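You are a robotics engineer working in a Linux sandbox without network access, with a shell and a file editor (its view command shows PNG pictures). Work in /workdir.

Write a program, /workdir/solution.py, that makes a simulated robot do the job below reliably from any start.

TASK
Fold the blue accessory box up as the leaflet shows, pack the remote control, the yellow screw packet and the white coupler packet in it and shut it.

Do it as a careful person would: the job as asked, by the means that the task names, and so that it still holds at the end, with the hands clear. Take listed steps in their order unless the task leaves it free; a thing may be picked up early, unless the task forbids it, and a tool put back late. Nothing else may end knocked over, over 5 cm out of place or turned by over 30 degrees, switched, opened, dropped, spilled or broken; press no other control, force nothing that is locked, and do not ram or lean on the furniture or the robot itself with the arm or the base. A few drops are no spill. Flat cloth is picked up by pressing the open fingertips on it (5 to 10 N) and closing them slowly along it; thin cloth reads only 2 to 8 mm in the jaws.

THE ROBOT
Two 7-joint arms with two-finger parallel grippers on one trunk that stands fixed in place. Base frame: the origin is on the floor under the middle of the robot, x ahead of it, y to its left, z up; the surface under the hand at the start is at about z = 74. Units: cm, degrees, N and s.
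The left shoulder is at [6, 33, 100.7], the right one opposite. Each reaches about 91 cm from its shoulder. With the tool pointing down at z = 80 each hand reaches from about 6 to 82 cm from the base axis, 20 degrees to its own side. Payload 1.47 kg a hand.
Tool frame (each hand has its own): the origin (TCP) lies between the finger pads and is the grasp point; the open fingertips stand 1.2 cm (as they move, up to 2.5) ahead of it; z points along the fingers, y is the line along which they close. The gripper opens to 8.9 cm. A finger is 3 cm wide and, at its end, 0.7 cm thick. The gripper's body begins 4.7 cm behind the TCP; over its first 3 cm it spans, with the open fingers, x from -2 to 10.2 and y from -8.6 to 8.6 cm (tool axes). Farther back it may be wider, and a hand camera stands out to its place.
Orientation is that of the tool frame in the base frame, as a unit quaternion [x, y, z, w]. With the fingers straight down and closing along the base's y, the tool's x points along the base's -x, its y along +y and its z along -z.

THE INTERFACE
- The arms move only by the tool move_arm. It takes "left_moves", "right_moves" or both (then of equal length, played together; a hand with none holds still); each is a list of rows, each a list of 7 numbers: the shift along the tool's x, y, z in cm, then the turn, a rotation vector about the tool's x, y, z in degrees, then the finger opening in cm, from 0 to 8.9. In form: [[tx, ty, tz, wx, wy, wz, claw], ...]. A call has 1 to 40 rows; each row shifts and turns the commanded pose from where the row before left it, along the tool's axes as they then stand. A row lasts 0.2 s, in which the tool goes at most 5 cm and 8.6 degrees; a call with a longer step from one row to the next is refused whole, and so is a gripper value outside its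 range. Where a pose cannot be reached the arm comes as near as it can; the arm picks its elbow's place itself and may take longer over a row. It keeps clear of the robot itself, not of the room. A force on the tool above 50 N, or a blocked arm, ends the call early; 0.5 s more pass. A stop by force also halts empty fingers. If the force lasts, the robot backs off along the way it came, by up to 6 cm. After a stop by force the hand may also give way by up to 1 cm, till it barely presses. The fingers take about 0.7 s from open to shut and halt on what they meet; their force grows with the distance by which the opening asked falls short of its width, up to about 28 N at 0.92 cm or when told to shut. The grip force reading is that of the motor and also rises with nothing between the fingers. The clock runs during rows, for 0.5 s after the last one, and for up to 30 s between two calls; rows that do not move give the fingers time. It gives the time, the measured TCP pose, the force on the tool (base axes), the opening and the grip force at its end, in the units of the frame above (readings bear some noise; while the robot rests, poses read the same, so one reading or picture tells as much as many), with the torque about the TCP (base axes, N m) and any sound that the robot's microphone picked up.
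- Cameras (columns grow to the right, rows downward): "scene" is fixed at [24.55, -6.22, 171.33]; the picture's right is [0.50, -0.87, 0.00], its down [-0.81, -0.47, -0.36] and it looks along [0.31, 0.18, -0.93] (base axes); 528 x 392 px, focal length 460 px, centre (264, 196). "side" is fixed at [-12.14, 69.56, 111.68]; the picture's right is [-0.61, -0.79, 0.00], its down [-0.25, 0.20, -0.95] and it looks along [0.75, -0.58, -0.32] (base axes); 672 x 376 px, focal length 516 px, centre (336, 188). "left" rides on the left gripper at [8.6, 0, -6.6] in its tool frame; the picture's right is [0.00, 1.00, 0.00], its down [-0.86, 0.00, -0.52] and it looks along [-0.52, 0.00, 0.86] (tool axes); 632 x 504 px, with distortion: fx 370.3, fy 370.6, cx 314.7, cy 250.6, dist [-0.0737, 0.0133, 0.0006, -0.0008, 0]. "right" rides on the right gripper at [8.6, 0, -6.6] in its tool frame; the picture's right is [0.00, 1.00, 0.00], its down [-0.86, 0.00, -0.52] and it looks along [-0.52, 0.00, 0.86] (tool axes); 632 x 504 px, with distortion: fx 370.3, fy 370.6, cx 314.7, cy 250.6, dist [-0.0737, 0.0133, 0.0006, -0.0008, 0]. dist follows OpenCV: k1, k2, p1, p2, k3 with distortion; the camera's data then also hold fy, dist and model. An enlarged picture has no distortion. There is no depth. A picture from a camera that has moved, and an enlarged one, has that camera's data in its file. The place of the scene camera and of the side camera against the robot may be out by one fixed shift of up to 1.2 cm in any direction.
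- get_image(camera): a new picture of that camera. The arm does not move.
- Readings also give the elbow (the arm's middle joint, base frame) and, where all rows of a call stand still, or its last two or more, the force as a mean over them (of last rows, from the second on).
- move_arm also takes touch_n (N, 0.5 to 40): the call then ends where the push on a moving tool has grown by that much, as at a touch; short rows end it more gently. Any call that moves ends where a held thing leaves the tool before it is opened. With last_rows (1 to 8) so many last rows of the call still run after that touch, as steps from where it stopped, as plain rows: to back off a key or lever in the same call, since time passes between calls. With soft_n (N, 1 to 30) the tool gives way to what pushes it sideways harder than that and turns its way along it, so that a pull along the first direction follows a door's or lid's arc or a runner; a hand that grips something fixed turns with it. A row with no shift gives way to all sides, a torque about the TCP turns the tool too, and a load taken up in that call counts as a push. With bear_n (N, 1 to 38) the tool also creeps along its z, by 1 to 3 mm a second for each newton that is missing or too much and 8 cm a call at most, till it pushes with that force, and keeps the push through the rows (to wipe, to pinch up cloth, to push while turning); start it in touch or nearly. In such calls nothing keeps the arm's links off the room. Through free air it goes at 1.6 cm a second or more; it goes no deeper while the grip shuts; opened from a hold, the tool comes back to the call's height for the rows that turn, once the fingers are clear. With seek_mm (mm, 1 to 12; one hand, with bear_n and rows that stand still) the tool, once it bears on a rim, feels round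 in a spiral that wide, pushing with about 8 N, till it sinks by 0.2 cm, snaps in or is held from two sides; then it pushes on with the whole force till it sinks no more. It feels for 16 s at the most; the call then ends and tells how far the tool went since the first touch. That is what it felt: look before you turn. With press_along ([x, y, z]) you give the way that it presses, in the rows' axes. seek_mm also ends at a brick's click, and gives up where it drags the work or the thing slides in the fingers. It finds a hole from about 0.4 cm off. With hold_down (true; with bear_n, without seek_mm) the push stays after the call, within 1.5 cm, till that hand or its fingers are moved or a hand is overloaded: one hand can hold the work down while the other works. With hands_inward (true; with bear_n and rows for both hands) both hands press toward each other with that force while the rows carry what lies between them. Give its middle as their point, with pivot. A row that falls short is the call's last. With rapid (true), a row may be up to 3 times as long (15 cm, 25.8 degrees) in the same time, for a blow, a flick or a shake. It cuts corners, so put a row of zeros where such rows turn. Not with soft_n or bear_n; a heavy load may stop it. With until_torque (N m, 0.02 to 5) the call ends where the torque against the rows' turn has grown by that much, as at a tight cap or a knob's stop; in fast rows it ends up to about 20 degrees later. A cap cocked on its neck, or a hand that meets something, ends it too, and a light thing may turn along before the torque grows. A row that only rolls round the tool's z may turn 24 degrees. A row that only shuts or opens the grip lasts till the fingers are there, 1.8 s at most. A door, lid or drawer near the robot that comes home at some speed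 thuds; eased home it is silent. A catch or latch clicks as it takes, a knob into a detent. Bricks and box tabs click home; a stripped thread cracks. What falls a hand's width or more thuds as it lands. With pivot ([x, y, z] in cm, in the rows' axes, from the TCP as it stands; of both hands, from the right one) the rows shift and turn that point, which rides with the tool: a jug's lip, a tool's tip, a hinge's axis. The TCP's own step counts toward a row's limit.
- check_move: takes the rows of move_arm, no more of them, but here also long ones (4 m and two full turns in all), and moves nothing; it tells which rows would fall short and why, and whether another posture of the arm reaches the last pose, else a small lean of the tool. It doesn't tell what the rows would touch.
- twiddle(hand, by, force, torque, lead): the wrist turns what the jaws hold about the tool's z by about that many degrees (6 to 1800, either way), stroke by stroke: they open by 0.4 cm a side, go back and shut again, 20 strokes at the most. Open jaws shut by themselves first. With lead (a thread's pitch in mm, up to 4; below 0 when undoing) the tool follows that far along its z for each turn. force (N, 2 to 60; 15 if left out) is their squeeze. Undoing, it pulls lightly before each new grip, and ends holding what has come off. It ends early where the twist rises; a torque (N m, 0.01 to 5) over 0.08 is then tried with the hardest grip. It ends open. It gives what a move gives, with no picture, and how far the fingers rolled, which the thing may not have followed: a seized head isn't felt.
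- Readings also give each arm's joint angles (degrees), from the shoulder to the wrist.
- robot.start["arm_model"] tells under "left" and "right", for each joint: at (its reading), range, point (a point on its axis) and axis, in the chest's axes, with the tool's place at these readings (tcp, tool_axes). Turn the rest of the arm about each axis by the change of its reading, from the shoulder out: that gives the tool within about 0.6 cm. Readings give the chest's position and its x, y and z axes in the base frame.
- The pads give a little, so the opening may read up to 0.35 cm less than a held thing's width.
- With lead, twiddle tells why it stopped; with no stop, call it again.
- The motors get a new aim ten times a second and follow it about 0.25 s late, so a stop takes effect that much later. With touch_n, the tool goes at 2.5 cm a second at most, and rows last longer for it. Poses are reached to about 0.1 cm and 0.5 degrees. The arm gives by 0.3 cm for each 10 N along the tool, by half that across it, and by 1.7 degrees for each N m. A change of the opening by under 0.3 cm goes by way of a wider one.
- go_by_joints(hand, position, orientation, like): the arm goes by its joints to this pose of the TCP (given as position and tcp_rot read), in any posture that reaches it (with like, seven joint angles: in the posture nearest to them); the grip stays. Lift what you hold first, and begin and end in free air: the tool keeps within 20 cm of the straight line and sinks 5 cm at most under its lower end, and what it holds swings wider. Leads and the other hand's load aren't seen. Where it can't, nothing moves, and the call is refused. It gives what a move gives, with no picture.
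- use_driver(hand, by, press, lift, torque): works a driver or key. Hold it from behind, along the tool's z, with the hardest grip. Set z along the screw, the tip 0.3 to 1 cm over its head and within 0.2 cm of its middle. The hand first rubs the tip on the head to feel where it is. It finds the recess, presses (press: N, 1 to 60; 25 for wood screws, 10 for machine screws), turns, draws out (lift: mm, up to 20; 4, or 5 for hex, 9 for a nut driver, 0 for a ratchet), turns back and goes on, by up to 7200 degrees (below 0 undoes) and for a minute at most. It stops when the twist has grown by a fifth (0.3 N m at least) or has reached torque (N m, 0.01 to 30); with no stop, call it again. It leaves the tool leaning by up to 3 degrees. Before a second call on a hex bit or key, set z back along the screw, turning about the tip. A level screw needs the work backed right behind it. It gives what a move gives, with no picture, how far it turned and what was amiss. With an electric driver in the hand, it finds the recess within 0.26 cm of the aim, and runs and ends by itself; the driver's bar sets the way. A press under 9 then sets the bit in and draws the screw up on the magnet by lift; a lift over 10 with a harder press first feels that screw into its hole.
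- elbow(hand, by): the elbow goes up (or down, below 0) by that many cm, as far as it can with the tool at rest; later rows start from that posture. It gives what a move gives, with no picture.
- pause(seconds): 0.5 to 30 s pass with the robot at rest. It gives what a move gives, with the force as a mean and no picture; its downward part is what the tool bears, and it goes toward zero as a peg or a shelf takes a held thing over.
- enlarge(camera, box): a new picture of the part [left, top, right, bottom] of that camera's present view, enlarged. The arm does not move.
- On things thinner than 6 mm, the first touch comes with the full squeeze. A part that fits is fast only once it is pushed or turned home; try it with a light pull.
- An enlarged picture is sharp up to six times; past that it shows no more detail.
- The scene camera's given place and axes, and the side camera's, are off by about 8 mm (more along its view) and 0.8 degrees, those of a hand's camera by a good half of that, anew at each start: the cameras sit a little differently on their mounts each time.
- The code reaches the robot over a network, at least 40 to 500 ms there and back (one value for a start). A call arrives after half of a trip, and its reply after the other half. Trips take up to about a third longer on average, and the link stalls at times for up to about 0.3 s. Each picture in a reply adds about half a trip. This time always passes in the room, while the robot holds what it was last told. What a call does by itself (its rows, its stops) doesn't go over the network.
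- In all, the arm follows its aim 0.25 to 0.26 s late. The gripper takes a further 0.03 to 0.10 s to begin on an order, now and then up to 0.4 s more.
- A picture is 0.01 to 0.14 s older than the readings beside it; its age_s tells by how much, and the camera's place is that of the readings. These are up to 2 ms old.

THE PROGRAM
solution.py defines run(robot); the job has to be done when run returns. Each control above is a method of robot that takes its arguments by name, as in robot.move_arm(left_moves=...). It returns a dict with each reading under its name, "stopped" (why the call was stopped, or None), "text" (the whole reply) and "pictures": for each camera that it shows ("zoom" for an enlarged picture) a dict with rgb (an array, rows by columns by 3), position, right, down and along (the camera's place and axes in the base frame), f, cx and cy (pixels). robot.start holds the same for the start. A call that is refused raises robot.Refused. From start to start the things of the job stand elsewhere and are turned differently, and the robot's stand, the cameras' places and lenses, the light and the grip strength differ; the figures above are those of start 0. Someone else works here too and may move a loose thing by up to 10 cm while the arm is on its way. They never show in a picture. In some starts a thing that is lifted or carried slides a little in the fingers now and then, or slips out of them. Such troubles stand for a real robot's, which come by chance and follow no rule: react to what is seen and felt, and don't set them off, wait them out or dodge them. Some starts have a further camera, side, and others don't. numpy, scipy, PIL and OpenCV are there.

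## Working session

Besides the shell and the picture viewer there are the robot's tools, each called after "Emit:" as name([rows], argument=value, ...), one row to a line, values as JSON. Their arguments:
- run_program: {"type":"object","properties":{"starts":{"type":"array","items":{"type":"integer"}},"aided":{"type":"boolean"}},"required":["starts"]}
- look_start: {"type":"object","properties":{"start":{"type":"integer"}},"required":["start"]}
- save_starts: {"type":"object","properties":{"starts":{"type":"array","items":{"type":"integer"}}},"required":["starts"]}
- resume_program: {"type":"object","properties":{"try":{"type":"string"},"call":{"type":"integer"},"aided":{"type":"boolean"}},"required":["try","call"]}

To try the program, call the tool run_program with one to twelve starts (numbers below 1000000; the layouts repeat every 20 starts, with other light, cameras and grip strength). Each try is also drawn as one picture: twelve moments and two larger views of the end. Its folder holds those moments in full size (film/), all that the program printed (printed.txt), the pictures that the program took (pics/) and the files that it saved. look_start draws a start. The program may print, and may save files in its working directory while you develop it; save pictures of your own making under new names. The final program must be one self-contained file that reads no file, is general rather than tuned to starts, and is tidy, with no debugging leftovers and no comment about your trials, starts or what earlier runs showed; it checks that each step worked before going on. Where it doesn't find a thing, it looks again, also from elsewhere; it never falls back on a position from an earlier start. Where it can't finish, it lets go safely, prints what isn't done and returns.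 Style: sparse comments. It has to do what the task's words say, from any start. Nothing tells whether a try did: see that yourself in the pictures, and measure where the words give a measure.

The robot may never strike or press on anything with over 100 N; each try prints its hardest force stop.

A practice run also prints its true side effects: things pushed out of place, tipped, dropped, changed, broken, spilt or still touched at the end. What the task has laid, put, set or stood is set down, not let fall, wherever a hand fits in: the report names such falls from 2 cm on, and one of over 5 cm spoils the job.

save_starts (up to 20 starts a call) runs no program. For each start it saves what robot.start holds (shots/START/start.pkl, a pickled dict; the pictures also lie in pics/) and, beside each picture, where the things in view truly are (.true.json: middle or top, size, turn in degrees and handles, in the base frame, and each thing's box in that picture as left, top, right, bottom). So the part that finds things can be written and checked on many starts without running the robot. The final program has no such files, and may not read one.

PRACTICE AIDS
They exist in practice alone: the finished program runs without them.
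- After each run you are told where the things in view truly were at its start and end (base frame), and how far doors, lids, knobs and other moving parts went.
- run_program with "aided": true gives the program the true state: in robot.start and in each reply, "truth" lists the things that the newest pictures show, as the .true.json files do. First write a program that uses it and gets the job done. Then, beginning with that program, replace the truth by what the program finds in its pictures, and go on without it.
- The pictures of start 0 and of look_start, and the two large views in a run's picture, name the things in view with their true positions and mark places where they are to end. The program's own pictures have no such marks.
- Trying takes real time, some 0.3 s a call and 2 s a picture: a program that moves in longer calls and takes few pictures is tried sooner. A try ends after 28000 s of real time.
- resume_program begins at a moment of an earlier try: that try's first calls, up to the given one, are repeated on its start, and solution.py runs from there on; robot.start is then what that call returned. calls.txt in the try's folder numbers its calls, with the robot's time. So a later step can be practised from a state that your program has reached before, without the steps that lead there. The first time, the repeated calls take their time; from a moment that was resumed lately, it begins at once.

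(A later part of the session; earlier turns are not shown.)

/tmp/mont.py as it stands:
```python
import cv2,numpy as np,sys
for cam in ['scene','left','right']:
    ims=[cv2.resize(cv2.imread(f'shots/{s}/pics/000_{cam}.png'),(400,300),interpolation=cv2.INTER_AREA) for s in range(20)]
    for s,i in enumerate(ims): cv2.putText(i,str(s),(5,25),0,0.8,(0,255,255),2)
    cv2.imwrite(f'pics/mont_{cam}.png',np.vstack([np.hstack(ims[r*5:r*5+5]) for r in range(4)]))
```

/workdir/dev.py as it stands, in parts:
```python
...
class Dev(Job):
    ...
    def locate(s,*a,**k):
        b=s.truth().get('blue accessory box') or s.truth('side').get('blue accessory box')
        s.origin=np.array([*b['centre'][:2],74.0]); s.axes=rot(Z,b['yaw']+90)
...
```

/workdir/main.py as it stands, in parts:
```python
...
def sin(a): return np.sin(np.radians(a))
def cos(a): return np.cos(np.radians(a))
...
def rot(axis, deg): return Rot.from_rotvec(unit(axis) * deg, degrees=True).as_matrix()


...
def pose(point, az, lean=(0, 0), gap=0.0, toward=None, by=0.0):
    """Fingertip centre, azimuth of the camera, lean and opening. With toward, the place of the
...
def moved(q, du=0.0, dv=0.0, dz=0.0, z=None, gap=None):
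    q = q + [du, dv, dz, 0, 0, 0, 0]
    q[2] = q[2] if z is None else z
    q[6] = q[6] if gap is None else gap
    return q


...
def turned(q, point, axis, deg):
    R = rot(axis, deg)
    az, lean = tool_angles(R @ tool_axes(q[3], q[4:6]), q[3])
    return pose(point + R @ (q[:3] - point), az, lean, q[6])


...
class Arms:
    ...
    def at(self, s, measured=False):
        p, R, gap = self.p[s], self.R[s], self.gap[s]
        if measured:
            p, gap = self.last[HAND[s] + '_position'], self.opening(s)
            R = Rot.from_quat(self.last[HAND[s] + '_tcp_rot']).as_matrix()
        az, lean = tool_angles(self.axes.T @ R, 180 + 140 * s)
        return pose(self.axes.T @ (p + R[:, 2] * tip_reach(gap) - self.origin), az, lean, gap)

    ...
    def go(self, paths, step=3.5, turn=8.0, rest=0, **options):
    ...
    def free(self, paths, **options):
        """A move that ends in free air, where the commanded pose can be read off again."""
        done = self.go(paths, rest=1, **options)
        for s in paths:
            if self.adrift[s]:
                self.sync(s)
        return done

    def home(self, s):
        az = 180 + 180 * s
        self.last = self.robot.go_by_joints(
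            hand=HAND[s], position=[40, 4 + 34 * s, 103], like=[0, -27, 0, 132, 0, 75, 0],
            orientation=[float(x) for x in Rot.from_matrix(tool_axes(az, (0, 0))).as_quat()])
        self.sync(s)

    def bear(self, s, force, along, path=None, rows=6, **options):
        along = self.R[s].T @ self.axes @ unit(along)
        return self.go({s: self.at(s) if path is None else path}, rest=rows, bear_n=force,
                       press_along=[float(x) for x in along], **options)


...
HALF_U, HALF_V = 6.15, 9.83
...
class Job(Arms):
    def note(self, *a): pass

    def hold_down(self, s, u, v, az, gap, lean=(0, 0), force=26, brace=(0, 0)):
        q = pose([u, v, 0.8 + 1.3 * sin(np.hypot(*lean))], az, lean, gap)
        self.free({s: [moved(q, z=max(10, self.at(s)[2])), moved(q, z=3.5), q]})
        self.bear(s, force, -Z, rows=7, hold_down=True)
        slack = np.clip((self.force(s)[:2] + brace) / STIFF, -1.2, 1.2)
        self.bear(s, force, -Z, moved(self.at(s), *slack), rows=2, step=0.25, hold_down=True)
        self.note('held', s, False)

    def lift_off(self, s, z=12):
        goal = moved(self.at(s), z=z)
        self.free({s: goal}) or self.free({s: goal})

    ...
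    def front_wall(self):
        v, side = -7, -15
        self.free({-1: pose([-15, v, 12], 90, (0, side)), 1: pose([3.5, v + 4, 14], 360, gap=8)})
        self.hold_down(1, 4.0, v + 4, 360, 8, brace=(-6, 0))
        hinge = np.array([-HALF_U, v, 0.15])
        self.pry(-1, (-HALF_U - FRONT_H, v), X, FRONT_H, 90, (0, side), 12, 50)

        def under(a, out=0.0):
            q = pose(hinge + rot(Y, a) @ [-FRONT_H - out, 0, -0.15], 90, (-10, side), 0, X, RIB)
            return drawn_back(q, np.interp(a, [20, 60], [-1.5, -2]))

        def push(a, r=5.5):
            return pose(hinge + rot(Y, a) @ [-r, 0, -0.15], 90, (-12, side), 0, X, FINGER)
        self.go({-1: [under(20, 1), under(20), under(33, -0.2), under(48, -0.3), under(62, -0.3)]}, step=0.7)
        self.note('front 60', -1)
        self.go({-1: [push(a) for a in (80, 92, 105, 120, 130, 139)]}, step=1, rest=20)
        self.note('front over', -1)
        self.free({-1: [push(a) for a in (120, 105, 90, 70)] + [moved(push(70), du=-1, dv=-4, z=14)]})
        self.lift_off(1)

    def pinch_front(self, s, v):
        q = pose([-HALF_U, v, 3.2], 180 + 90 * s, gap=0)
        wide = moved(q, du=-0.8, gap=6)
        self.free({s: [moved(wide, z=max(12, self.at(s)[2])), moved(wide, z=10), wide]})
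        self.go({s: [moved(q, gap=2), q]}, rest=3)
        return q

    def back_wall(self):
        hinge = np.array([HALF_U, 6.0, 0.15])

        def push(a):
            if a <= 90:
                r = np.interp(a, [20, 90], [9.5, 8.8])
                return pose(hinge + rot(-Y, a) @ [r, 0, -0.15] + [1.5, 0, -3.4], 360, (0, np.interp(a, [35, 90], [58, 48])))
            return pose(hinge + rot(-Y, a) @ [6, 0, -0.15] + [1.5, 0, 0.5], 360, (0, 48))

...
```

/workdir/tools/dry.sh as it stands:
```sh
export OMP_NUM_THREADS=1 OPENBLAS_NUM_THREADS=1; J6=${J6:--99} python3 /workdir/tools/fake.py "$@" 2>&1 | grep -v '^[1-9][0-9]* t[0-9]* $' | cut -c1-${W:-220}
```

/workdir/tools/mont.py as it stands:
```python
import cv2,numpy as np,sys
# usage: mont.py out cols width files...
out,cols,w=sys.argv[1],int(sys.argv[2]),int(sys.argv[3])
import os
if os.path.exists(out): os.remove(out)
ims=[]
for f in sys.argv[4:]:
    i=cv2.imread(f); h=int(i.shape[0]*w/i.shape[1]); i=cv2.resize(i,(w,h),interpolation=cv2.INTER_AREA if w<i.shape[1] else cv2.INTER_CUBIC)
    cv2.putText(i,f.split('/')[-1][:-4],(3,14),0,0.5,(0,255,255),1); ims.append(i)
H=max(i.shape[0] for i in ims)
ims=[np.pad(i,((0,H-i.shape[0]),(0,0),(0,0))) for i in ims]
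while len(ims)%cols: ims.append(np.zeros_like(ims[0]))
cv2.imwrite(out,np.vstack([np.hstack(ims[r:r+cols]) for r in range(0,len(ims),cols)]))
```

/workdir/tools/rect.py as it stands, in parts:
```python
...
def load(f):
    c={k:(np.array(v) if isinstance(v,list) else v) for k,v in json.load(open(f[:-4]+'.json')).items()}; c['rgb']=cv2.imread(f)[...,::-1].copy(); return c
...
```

View /workdir/pics/m.png

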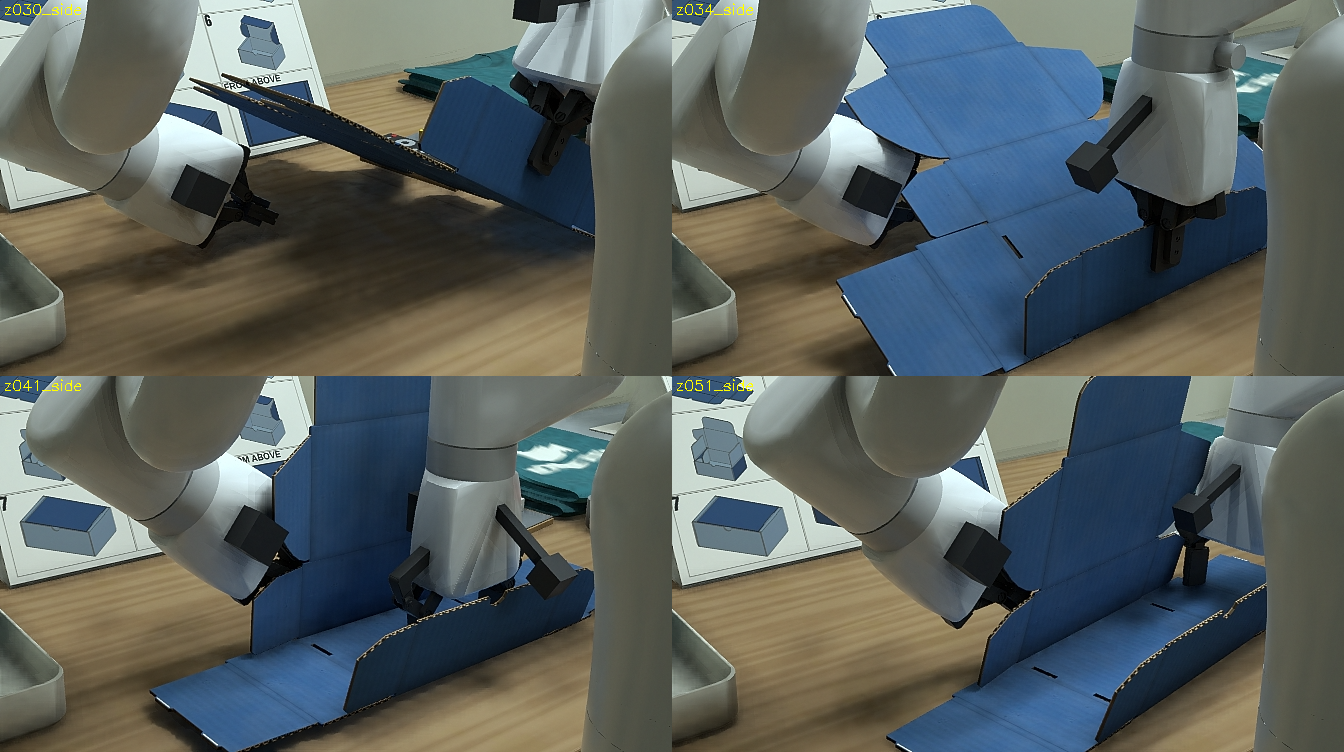

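```bash
cd /workdir; python3 - <<'EOF'
s=open('main.py').read()
i=s.index('    def back_wall')
s=s[:i]+'''    def let_go(self, s, gap=5, du=0.0, dv=0.0):
        q = moved(self.at(s), gap=gap)
        self.free({s: [q, moved(q, du, dv), moved(q, du, dv, z=10.5)]})

    def back_wall(self):
        def behind(u, z, lean=58):
            return pose([u, 6, z], 360, (0, lean))

        ready = moved(behind(17, 2), dv=10, dz=5)
        self.free({1: [moved(self.at(1), z=16), moved(ready, dv=2, z=16), moved(ready, dv=1.5, dz=1)],
                   -1: moved(self.at(-1), z=14)})
        grip = self.pinch_front(-1, 0)
        roll = [turned(grip, np.array([0, -14.5, 0]), X, a) for a in (0, 12, 24, 35)]
        self.go({-1: roll}, step=1.5, turn=4, rest=2)
        self.go({1: [ready, behind(17, 2)]}, step=2)
        self.go({-1: roll[::-1]}, step=1.5, turn=4, rest=2)
        self.note('lowered', 1)
        arc = [behind(17, 2), behind(15, 4.5), behind(12.5, 6.5, 54), behind(10, 7.5, 50), behind(7.5, 7.5, 48), behind(5.8, 7.2, 48)]
        self.go({1: arc[1:4]}, step=1.2)
        self.note('back 60', 1)
        self.go({1: arc[4:]}, step=1.2, rest=5)
        self.note('back 90', 1)
        self.free({1: arc[3::-1] + [behind(21, 2)]}, step=2)
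        self.let_go(-1, du=-0.7)
        self.note('back rest', 1)
        self.locate()
        self.hold_down(-1, -0.8, -17.3, -90, 8.5, (0, -10), 30)
        over = [behind(HALF_U + 1.65 + 6 * cos(a), 0.7 + 6 * sin(a), 48) for a in (100, 110, 120, 130, 138)]
        self.go({1: [behind(17, 2), behind(13.5, 4), behind(10.5, 5.8, 52), behind(8, 6.6, 48)] + over}, step=1.2, rest=20)
        self.note('back over', 1)
        self.free({1: over[::-1] + [behind(12, 6, 48), behind(16, 6, 48), moved(behind(16, 6, 48), dv=12, dz=8)]})
        self.lift_off(-1)
        self.note('back done', 1)
'''
open('main.py','w').write(s)
EOF
cat > solution.py <<'EOF'
import sys,os; sys.path.insert(0,'/workdir')
from dev import *
def run(robot):
    j=Dev(robot,21); j.shots={t:[('side',(8,5,6),17)] for t in('back 60','back 90','back rest','back over')}
    if os.environ.get('FAKE'): j.home(1); j.home(-1); j.locate(); j.front_wall()
    j.locate(); j.back_wall()
EOF
sh tools/dry.sh all
```

```text
0 t92 
7 t92 let_go:231 -0.1 elbow/wrist; back_wall:255 0.8 elbow/wrist
8 t92 front_wall:217 0.6 wrist/wrist; front_wall:219 0.8 wrist/wrist; pinch_front:225 rjump27
12 t92 front_wall:217 0.8 wrist/wrist; front_wall:219 1.0 wrist/wrist
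15 t92 front_wall:217 0.9 wrist/wrist; front_wall:219 1.0 wrist/cam; let_go:231 -0.5 elbow/wrist; back_wall:255 0.6 elbow/wrist
```

Emit:
resume_program(try="024_start0", call=21, aided=true)

```text
start 0: the program ran to its end; ended at 99 s after 30 calls; force stops 0; side effects: none; picture: runs/026_start0/film.png
truly, at the start (base frame, cm): blue accessory box middle [38.7, 15.6, 74.1], turned -89.0 degrees; remote control middle [59.8, -2.4, 75.8], turned -82.0 degrees; blue accessory box inside top [39.1, 15.6, 74.3], turned -89.0 degrees; yellow screw packet middle [60.9, -9.7, 75.8], turned -82.0 degrees; white coupler packet middle [62.0, -17.1, 75.8], turned -82.0 degrees; blue accessory box left outer wall middle [38.4, 29.1, 74.1], turned to 0.0 degrees (shut 90.0, open 0.0); blue accessory box back wall middle [48.5, 15.8, 74.1], turned to -0.0 degrees (shut 90.0, open 0.0); blue accessory box left back ear middle [48.1, 28.1, 74.1], turned to 0.0 degrees (shut 90.0, open 0.0); blue accessory box left wall top middle [38.3, 33.1, 74.1], turned to 0.0 degrees (shut 90.0, open 0.0); blue accessory box front wall middle [28.9, 15.4, 74.1], turned to 0.0 degrees (shut 90.0, open 0.0); blue accessory box left front ear middle [28.7, 27.7, 74.1], turned to -0.0 degrees (shut 90.0, open 0.0); blue accessory box left inner wall middle [38.2, 37.0, 74.1], turned to 0.0 degrees (shut 90.0, open 0.0); blue accessory box lid middle [58.1, 16.0, 74.1], turned to -0.0 degrees (shut 90.0, open 0.0); blue accessory box right inner wall middle [39.1, -5.8, 74.1], turned to 0.0 degrees (shut 90.0, open 0.0); blue accessory box left lid wing middle [57.9, 27.5, 74.1], turned to 0.0 degrees (shut 90.0, open 0.0); red t-shirt middle [37.0, -37.0, 77.3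]
truly, at the end (base frame, cm): blue accessory box middle [43.7, 12.8, 74.6], turned -81.0 degrees; remote control middle [59.8, -2.4, 75.8], turned -82.0 degrees; blue accessory box inside top [44.1, 12.9, 74.7], turned -81.0 degrees; yellow screw packet middle [60.9, -9.7, 75.8], turned -82.0 degrees; white coupler packet middle [62.0, -17.1, 75.8], turned -82.0 degrees; blue accessory box right front ear middle [37.8, -0.3, 78.1], turned to -1.2 degrees (shut 90.0, open 0.0); blue accessory box right outer wall middle [45.7, -0.5, 75.1], turned to 0.6 degrees (shut 90.0, open 0.0); blue accessory box right wall top middle [46.3, -4.5, 75.3], turned to 5.3 degrees (shut 90.0, open 0.0); blue accessory box front wall middle [36.0, 11.8, 77.8], turned to 63.0 degrees (shut 90.0, open 0.0); blue accessory box right inner wall middle [46.9, -8.3, 76.0], turned to 1.0 degrees (shut 90.0, open 0.0); blue accessory box left back ear middle [51.1, 25.4, 76.9], turned to 49.9 degrees (shut 90.0, open 0.0); blue accessory box left inner wall middle [40.5, 34.0, 74.2], turned to 0.1 degrees (shut 90.0, open 0.0); blue accessory box left lid wing middle [61.0, 27.1, 76.7], turned to 1.1 degrees (shut 90.0, open 0.0); blue accessory box left wall top middle [41.1, 30.1, 74.2], turned to 0.2 degrees (shut 90.0, open 0.0); blue accessory box left outer wall middle [41.7, 26.2, 74.2], turned to 2.0 degrees (shut 90.0, open 0.0); blue accessory box right back ear middle [55.0, 2.2, 75.8], turned to 1.3 degrees (shut 90.0, open 0.0)
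truly, parts that move: blue accessory box left outer wall turns from 90 (shut) to 0 (open) degrees: 0 at the start, -1.4 to 2 on the way, 2 at the end; blue accessory box back wall turns from 90 (shut) to 0 (open) degrees: -0 at the start, -1.4 to 35 on the way, 21.5 at the end; blue accessory box left back ear turns from 90 (shut) to 0 (open) degrees: 0 at the start, 0 to 90.6 on the way, 49.9 at the end; blue accessory box left wall top turns from 90 (shut) to 0 (open) degrees: 0 at the start, -0.1 to 0.2 on the way, 0.2 at the end; blue accessory box front wall turns from 90 (shut) to 0 (open) degrees: 0 at the start, 0 to 137.2 on the way, 63 at the end; blue accessory box left front ear turns from 90 (shut) to 0 (open) degrees: -0 at the start, -3.6 to -0 on the way, -1.3 at the end; blue accessory box left inner wall turns from 90 (shut) to 0 (open) degrees: 0 at the start, -0.1 to 0.1 on the way, 0.1 at the end; blue accessory box lid turns from 90 (shut) to 0 (open) degrees: -0 at the start, -0.1 to 2.8 on the way, 2.8 at the end
[28] lowered: l[17.14  5.8   2.02] F[-0.1  0.6 -0.5] g0.0 fw=118 llw=7 bw=3 low=2 rwt=6 box[-0.5  0.1  3.4] y0 t29
[30] back 60: l[10.38  6.1   7.62] F[3.2 2.4 1.7] g0.0 fw=137 lbe=12 bw=9 llw=8 rfe=-3 lfe=-3 box[-1.8  0.1  4.8] y0 t48
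[34] back 90: l[6.12 6.1  7.3 ] F[2.6 1.3 3.5] g0.0 fw=135 lbe=42 bw=35 lfe=-2 llw=5 l=2 box[-1.6  0.2  4.6] y0 t45
[38] back rest: l[21.19  5.76  1.78] F[ 0.2 -0.3 -0.7] g0.0 fw=86 l=2 llw=2 bw=17 lbe=19 box[-2.8  1.   4.6] y2 t13
[44] held: r[ -0.77 -16.82   0.59] F[-5.  -0.2 28.7] g8.6 
[46] back over: l[3.62 6.27 4.93] F[1.7 6.5 2.1] g0.0 rfe=-13 lbe=90 rwt=5 bw=22 fw=106 box[ 1.6 -3.8  4. ] y22 t38
[50] back done: l[16.54 17.76 13.93] F[-0.4 -0.7 -0.4] g0.0 rwt=5 fw=63 lbe=50 low=2 box[ 7.4 -4.2  0.6] y5 t2
```

```bash
cd /workdir; python3 - <<'EOF'
s=open('main.py').read()
s=s.replace("""        q = moved(self.at(s), gap=gap)
        self.free({s: [q, moved(q, du, dv), moved(q, du, dv, z=10.5)]})""","""        q = moved(self.at(s), du, dv, gap=gap)
        self.free({s: [q, moved(q, z=10)]}, step=1.2)""")
a=s.index("        self.note('lowered', 1)"); b=s.index("        self.note('back rest', 1)")
s=s[:a]+"""        self.let_go(-1, 8.5, -3)
        self.note('lowered', 1)
        self.hold_down(-1, 0.3, -3, 180, 8.5)
        self.note('flat', 1)
        arc = [behind(17, 2), behind(14.8, 3.4), behind(12.5, 4.7, 54), behind(10, 5.5, 50)]
        self.go({1: arc[1:]}, step=1.2, rest=3)
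        self.note('back 90', 1)
        self.free({1: arc[::-1] + [behind(23, 2)]}, step=2)
        self.lift_off(-1, 10)
"""+s[b:]
open('main.py','w').write(s)
EOF
sed -i "s/'back 60','back 90'/'lowered','back 90'/" solution.py; sh tools/dry.sh all
```

```text
0 t102 
7 t102 let_go:231 1.2 elbow/wrist
8 t102 front_wall:217 0.6 wrist/wrist; front_wall:219 0.8 wrist/wrist; pinch_front:225 rjump27
9 t102 back_wall:252 lJ4=25
12 t102 front_wall:217 0.8 wrist/wrist; front_wall:219 1.0 wrist/wrist
15 t102 front_wall:217 0.9 wrist/wrist; front_wall:219 1.0 wrist/cam; let_go:231 -0.2 elbow/wrist; back_wall:247 0.3 elbow/wrist
```

Emit:
resume_program(try="024_start0", call=21, aided=true)

```text
start 0: the program ran to its end; ended at 112 s after 35 calls; force stops 0; side effects: none; picture: runs/027_start0/film.png
truly, at the start (base frame, cm): blue accessory box middle [38.7, 15.6, 74.1], turned -89.0 degrees; remote control middle [59.8, -2.4, 75.8], turned -82.0 degrees; blue accessory box inside top [39.1, 15.6, 74.3], turned -89.0 degrees; yellow screw packet middle [60.9, -9.7, 75.8], turned -82.0 degrees; white coupler packet middle [62.0, -17.1, 75.8], turned -82.0 degrees; blue accessory box left outer wall middle [38.4, 29.1, 74.1], turned to 0.0 degrees (shut 90.0, open 0.0); blue accessory box back wall middle [48.5, 15.8, 74.1], turned to -0.0 degrees (shut 90.0, open 0.0); blue accessory box left back ear middle [48.1, 28.1, 74.1], turned to 0.0 degrees (shut 90.0, open 0.0); blue accessory box left wall top middle [38.3, 33.1, 74.1], turned to 0.0 degrees (shut 90.0, open 0.0); blue accessory box front wall middle [28.9, 15.4, 74.1], turned to 0.0 degrees (shut 90.0, open 0.0); blue accessory box left front ear middle [28.7, 27.7, 74.1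], turned to -0.0 degrees (shut 90.0, open 0.0); blue accessory box left inner wall middle [38.2, 37.0, 74.1], turned to 0.0 degrees (shut 90.0, open 0.0); blue accessory box lid middle [58.1, 16.0, 74.1], turned to -0.0 degrees (shut 90.0, open 0.0); blue accessory box right inner wall middle [39.1, -5.8, 74.1], turned to 0.0 degrees (shut 90.0, open 0.0); blue accessory box left lid wing middle [57.9, 27.5, 74.1], turned to 0.0 degrees (shut 90.0, open 0.0); red t-shirt middle [37.0, -37.0, 77.3]
truly, at the end (base frame, cm): blue accessory box middle [35.4, 14.5, 74.2], turned -77.0 degrees; remote control middle [59.8, -2.4, 75.8], turned -82.0 degrees; blue accessory box inside top [35.8, 14.6, 74.3], turned -77.0 degrees; yellow screw packet middle [60.9, -9.7, 75.8], turned -82.0 degrees; white coupler packet middle [62.0, -17.1, 75.8], turned -82.0 degrees; blue accessory box left lid wing middle [48.6, 29.1, 83.0], turned to 13.4 degrees (shut 90.0, open 0.0); blue accessory box right front ear middle [31.2, 0.9, 77.5], turned to -1.3 degrees (shut 90.0, open 0.0); blue accessory box right wall top middle [39.3, -2.6, 74.2], turned to 3.0 degrees (shut 90.0, open 0.0); blue accessory box right inner wall middle [40.2, -6.4, 74.3], turned to -0.5 degrees (shut 90.0, open 0.0); blue accessory box right outer wall middle [38.4, 1.3, 74.2], turned to 0.0 degrees (shut 90.0, open 0.0); blue accessory box right back ear middle [46.8, 4.5, 76.4], turned to 1.3 degrees (shut 90.0, open 0.0); blue accessory box tuck flap middle [58.5, 19.7, 88.3], turned to -0.0 degrees (shut 90.0, open 0.0); blue accessory box right lid wing middle [54.0, 7.0, 82.5], turned to 0.9 degrees (shut 90.0, open 0.0); blue accessory box lid middle [51.5, 18.1, 82.5], turned to 0.3 degrees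 (shut 90.0, open 0.0); blue accessory box left back ear middle [41.3, 28.4, 76.4], turned to 1.3 degrees (shut 90.0, open 0.0); blue accessory box front wall middle [28.6, 12.9, 77.7], turned to 75.8 degrees (shut 90.0, open 0.0)
truly, parts that move: blue accessory box left outer wall turns from 90 (shut) to 0 (open) degrees: 0 at the start, -0.3 to 1.8 on the way, -0.1 at the end; blue accessory box back wall turns from 90 (shut) to 0 (open) degrees: -0 at the start, -1.4 to 86.8 on the way, 39.1 at the end; blue accessory box left back ear turns from 90 (shut) to 0 (open) degrees: 0 at the start, 0 to 1.5 on the way, 1.3 at the end; blue accessory box left wall top turns from 90 (shut) to 0 (open) degrees: 0 at the start, 0 to 0 on the way, -0 at the end; blue accessory box front wall turns from 90 (shut) to 0 (open) degrees: 0 at the start, 0 to 118.5 on the way, 75.8 at the end; blue accessory box left front ear turns from 90 (shut) to 0 (open) degrees: -0 at the start, -1.5 to -0 on the way, -1.4 at the end; blue accessory box left inner wall turns from 90 (shut) to 0 (open) degrees: 0 at the start, 0 to 0 on the way, 0 at the end; blue accessory box lid turns from 90 (shut) to 0 (open) degrees: -0 at the start, -0.1 to 6.7 on the way, 0.3 at the end
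[29] lowered: l[17.15  5.77  2.01] F[ 1.  -1.  -0.8] g0.0 fw=76 llw=3 bw=2 box[0.  0.1 3.3] y0 t29
[35] held: r[ 0.51 -2.95  0.14] F[-2.1 -4.4 24.7] g9.0 
[35] flat: l[17.14  5.8   2.01] F[ 1.1  1.  -0.7] g0.0 fw=76 llw=16 bw=44 l=7 rwt=5 box[ 0.1 -0.   0.1] y1 t0
[37] back 90: l[10.23  6.3   5.39] F[ 0.9  4.9 -5. ] g0.0 bw=77 llw=30 fw=76 l=2 row=2 rwt=5 box[ 0.2 -0.   0.5] y1 t2
   >> 41 stopped in row 3 (right hand): the held thing left the tool
[42] back rest: l[23.14  5.79  1.84] F[ 1.  -0.  -0.6] g0.0 llw=14 fw=76 bw=33 rwt=5 box[ 0.1 -0.2  0.1] y1 t0
[48] held: r[ -0.9  -17.88   0.36] F[-3.5 -1.  28.8] g9.0 
[50] back over: l[3.47 5.94 4.63] F[0.8 1.4 0.4] g0.0 rwt=2 row=2 bw=87 llw=13 box[-3.5 -0.8  1.1] y10 t4
   >> 54 stopped in row 3 (right hand): the held thing left the tool
[55] back done: l[16.32 17.83 13.91] F[ 0.1 -0.5 -0.3] g0.0 llw=13 rwt=3 fw=76 box[-3.5 -0.7  0.2] y10 t0
```

```bash
cd /workdir; python3 tools/mont.py pics/m.png 2 672 $(ls runs/027_start0/z0*.png | head -4); cat > tools/log.py <<'EOF'
import pickle,sys,numpy as np
np.set_printoptions(precision=1,suppress=True,linewidth=200)
L=pickle.load(open(f'/workdir/runs/{sys.argv[1]}/log.pkl','rb'))
for i in range(int(sys.argv[2]),min(len(L),int(sys.argv[3]))):
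    k,kw,o=L[i]; print(i,'t%.0f'%o['t'],''.join(h[0] for h in('left','right') if h+'_moves' in kw),*[f"{np.array(o[h+'_position'])} F{np.array(o[h+'_ft_force'])} M{np.array(o[h+'_moment'])*100}" for h in('left','right')])
EOF
python3 tools/log.py 027_start0 9 24
```

```text
9 t71 r [55.7 24.1 77.3] F[ 0.8  1.6 -1.3] M[-13.   7. -12.] [39.4 12.8 75.3] F[-2.8 -5.9 25.7] M[-76.  15.  -3.]
10 t72 r [55.7 24.1 77.3] F[ 1.6  1.3 -1.4] M[-19.   6.  -3.] [39.4 12.7 75.3] F[-1.6 -4.4 24.5] M[-42.  14.  -6.]
11 t76 l [48.8 24.1 80.9] F[ 0.2  5.4 -5.6] M[-48. -10.  -9.] [39.4 12.8 75.6] F[-1.8 -1.4 25.8] M[-38.  22. -38.]
12 t79 l [61.7 24.2 77.1] F[ 1.1 -0.4  0.2] M[ 1.  4. -2.] [39.4 12.6 75.3] F[-0.7 -4.6 24.4] M[-40.  17. -30.]
13 t80 r [61.7 24.2 77.2] F[ 0.8  0.6 -0.8] M[ 4.  2. -3.] [39.4 12.8 78. ] F[0.5 1.9 3. ] M[-18.   3.   0.]
14 t82 r [61.7 24.3 77.1] F[ 1.   0.  -0.6] M[-1.  2. -1.] [39.2 12.2 84.6] F[ 0.4 -0.3  0.9] M[-1. -2. -4.]
15 t91 r [61.7 24.3 77.1] F[ 0.5  0.2 -0.9] M[1. 1. 2.] [39.  -2.8 75.8] F[ 0.9 -1.3  6.2] M[-8. -4.  0.]
16 t94 r [61.6 24.2 77.2] F[-0.2  0.   0.1] M[-2.  0.  3.] [39.1 -2.7 75.6] F[-4.6 -5.3 28.7] M[-48.  68.   5.]
17 t96 r [61.6 24.3 77.2] F[ 0.  -0.4 -0.9] M[ 1.  0. -1.] [39.  -2.7 75.5] F[-3.6 -1.5 29.8] M[-44.  30.   2.]
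18 t104 l [42.  23.3 80.3] F[0.9 1.4 0.7] M[-7.  6. -3.] [38.8 -2.8 73.1] F[-0.1  1.8 10.6] M[-9.  4.  1.]
19 t105 l [42.  23.3 80.3] F[-0.1  0.9  0.3] M[-8.  3. -5.] [38.8 -2.8 73.1] F[0.4 1.2 9.9] M[-7. -4.  3.]
20 t109 l [54.2 35.9 89.6] F[ 0.1 -0.1 -0.8] M[ 1. -2.  5.] [38.8 -2.8 73.1] F[1.2 2.5 9. ] M[-11.   0.   2.]
21 t110 r [54.3 35.8 89.6] F[ 0.8 -0.4  0.8] M[ 3.  4. -8.] [38.7 -3.  75.2] F[ 0.7 -1.1  4.5] M[-10.   1.  -3.]
22 t112 r [54.2 35.9 89.5] F[ 0.1 -0.5 -0.3] M[ 0. -1.  0.] [38.7 -2.9 87. ] F[ 0.   0.5 -0.3] M[2. 0. 0.]
```

View /workdir/pics/m.png

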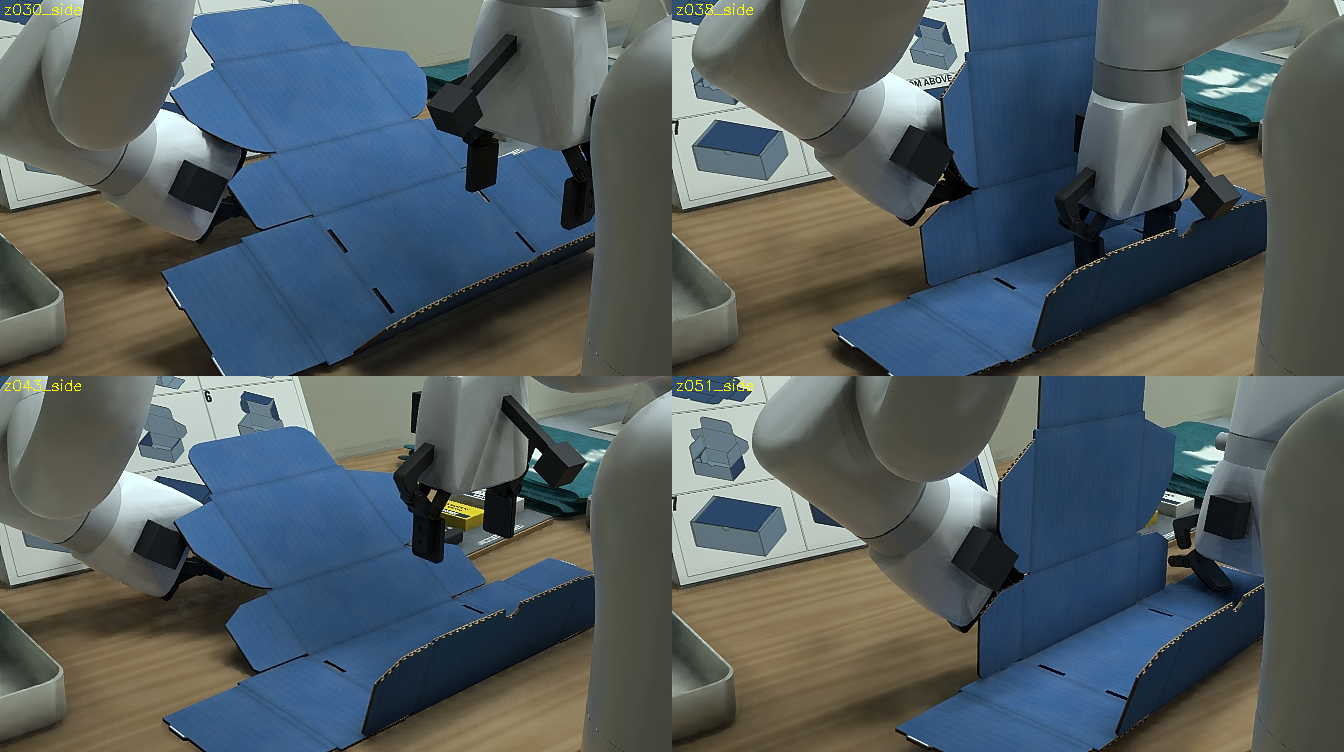

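```bash
cd /workdir
cp main.py tools/main_rollunder.py; python3 - <<'EOF'
s=open('main.py').read()
s=s.replace("""        self.go({-1: [push(a) for a in (80, 92, 105, 120, 130, 139)]}, step=1, rest=20)
        self.note('front over', -1)
        self.free({-1: [push(a) for a in (120, 105, 90, 70)] + [moved(push(70), du=-1, dv=-4, z=14)]})
""","""        self.go({-1: [push(a) for a in (80, 92, 105, 118)]}, step=1, rest=2)
        self.note('front over', -1)
        self.free({-1: [push(a) for a in (105, 90, 70, 55)] + [moved(push(55), du=-1, dv=-4, z=14)]})
""")
i=s.index('    def pinch_front')
s=s[:i]+'''    def pinch_front(self, s, v, side=0):
        q = pose([-HALF_U, v, 3.4], 180 + 90 * s, (0, side))
        wide = moved(q, du=-1.8, gap=7.5)
        self.free({s: [moved(wide, z=max(12, self.at(s)[2])), moved(wide, z=10), wide]})
        self.go({s: [moved(q, du=-0.4, gap=2.5), q]}, step=0.5, rest=3)
        return q

    def let_go(self, s, gap=5, du=0.0, dv=0.0):
        q = moved(self.at(s), du, dv, gap=gap)
        self.free({s: [q, moved(q, z=10)]}, step=1.2)

    def back_wall(self):
        self.free({-1: [moved(self.at(-1), z=15), pose([0, -14, 15], 45, (0, -15))]})
        grip = self.pinch_front(1, 3, 20)
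        self.note('pinched', 1)
        front, back = np.array([-HALF_U, 0, 0.15]), np.array([HALF_U, 0, 0.15])

        def swung(a):
            q = turned(grip, front, Y, np.interp(a, [70, 135], [0, 18]))
            return moved(q, *(back + rot(Y, a) @ (front - back) - front))
        self.hold_down(-1, 12, -5, 0, 0, (0, -15), 20)
        self.go({1: [swung(a) for a in range(10, 51, 10)]}, step=1.2)
        self.note('back 50')
        self.go({1: [swung(a) for a in (60, 70, 80, 88)]}, step=1.2)
        self.note('back 88')
        self.bear(1, 9, -Z, rows=5)
        self.note('pressed', 1, False)
        sag = self.at(1) - swung(88)
        self.free({-1: [moved(self.at(-1), z=4), moved(self.at(-1), du=3, dv=-10, z=15), pose([12, -32, 18], 0, (0, -15))]})
        self.bear(1, 9, -Z, [swung(a) + sag for a in (96, 104, 112)], rows=0, step=0.8)
        self.note('back 112', 1)
        self.go({1: [swung(a) for a in (120, 128, 136)]}, step=0.8, rest=20)
        self.note('back over', 1)
        self.free({1: [swung(a) for a in range(120, -1, -10)]}, step=2)
        self.note('back done', 1)
        self.go({1: [turned(grip, front, Y, a) for a in (15, 30, 45)]}, turn=5, rest=15)
        self.note('front over', 1)
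        self.go({1: [turned(grip, front, Y, a) for a in (30, 15, 0)]})
        self.note('front done', 1)
'''
open('main.py','w').write(s)
EOF
cat > solution.py <<'EOF'
import sys,os; sys.path.insert(0,'/workdir')
from dev import *
def run(robot):
    j=Dev(robot,21); j.shots={t:[('side',(6,0,8),20)] for t in('back 88','back 112','back over','front over')}
    if os.environ.get('FAKE'): j.home(1); j.home(-1); j.locate(); j.front_wall()
    j.locate(); j.back_wall()
EOF
sh tools/dry.sh all
```

```text
0 t88 back_wall:234 -1.1 body/cam
1 t88 back_wall:234 -1.1 body/cam
2 t88 back_wall:234 -1.1 body/cam
3 t88 back_wall:234 -1.1 body/cam; pinch_front:225 lJ4=181; pinch_front:226 lJ4=181; back_wall:243 lJ4=181; back_wall:255 lJ4=181; back_wall:257 lJ4=180; back_wall:259 lJ4=181
4 t88 back_wall:234 -1.1 body/cam; pinch_front:225 lJ4=178
5 t88 back_wall:234 -1.1 body/cam; pinch_front:225 lJ4=181; pinch_front:226 lJ4=181; back_wall:243 lJ4=181; back_wall:255 lJ4=181; back_wall:257 lJ4=181; back_wall:259 ljump27; back_wall:259 lJ4=180; back_wall:259 lself 
6 t88 back_wall:234 -1.1 body/cam; back_wall:242 rJ4=-1; back_wall:242 rsw-179; back_wall:250 rJ4=-3; back_wall:250 rsw-176; back_wall:250 rjump69
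7 t88 back_wall:234 -1.1 body/cam
8 t88 front_wall:217 0.9 wrist/wrist; back_wall:234 -1.1 body/cam
9 t88 back_wall:234 -1.1 body/cam; back_wall:253 lJ4=24
10 t88 back_wall:234 -1.1 body/cam; pinch_front:225 lJ4=181; pinch_front:226 lJ4=180; back_wall:243 lJ4=177; back_wall:255 lJ4=178; back_wall:259 lJ4=178
11 t88 back_wall:234 -1.1 body/cam
12 t88 front_wall:217 1.0 wrist/wrist; back_wall:234 -1.1 body/cam
13 t87 back_wall:234 -1.1 body/cam
14 t88 back_wall:234 -1.0 body/cam; back_wall:245 0.7 cam/wrist; back_wall:247 1.1 cam/wrist
15 t88 front_wall:217 1.1 wrist/wrist; back_wall:234 -1.1 body/cam
16 t88 back_wall:234 -1.0 body/cam
17 t88 back_wall:234 -1.2 body/cam
18 t88 back_wall:234 -1.1 body/cam; pinch_front:225 lJ4=180; pinch_front:226 lJ4=180; back_wall:243 lJ4=177; back_wall:255 lJ4=178; back_wall:259 lJ4=178
19 t88 back_wall:234 -1.1 body/cam
```

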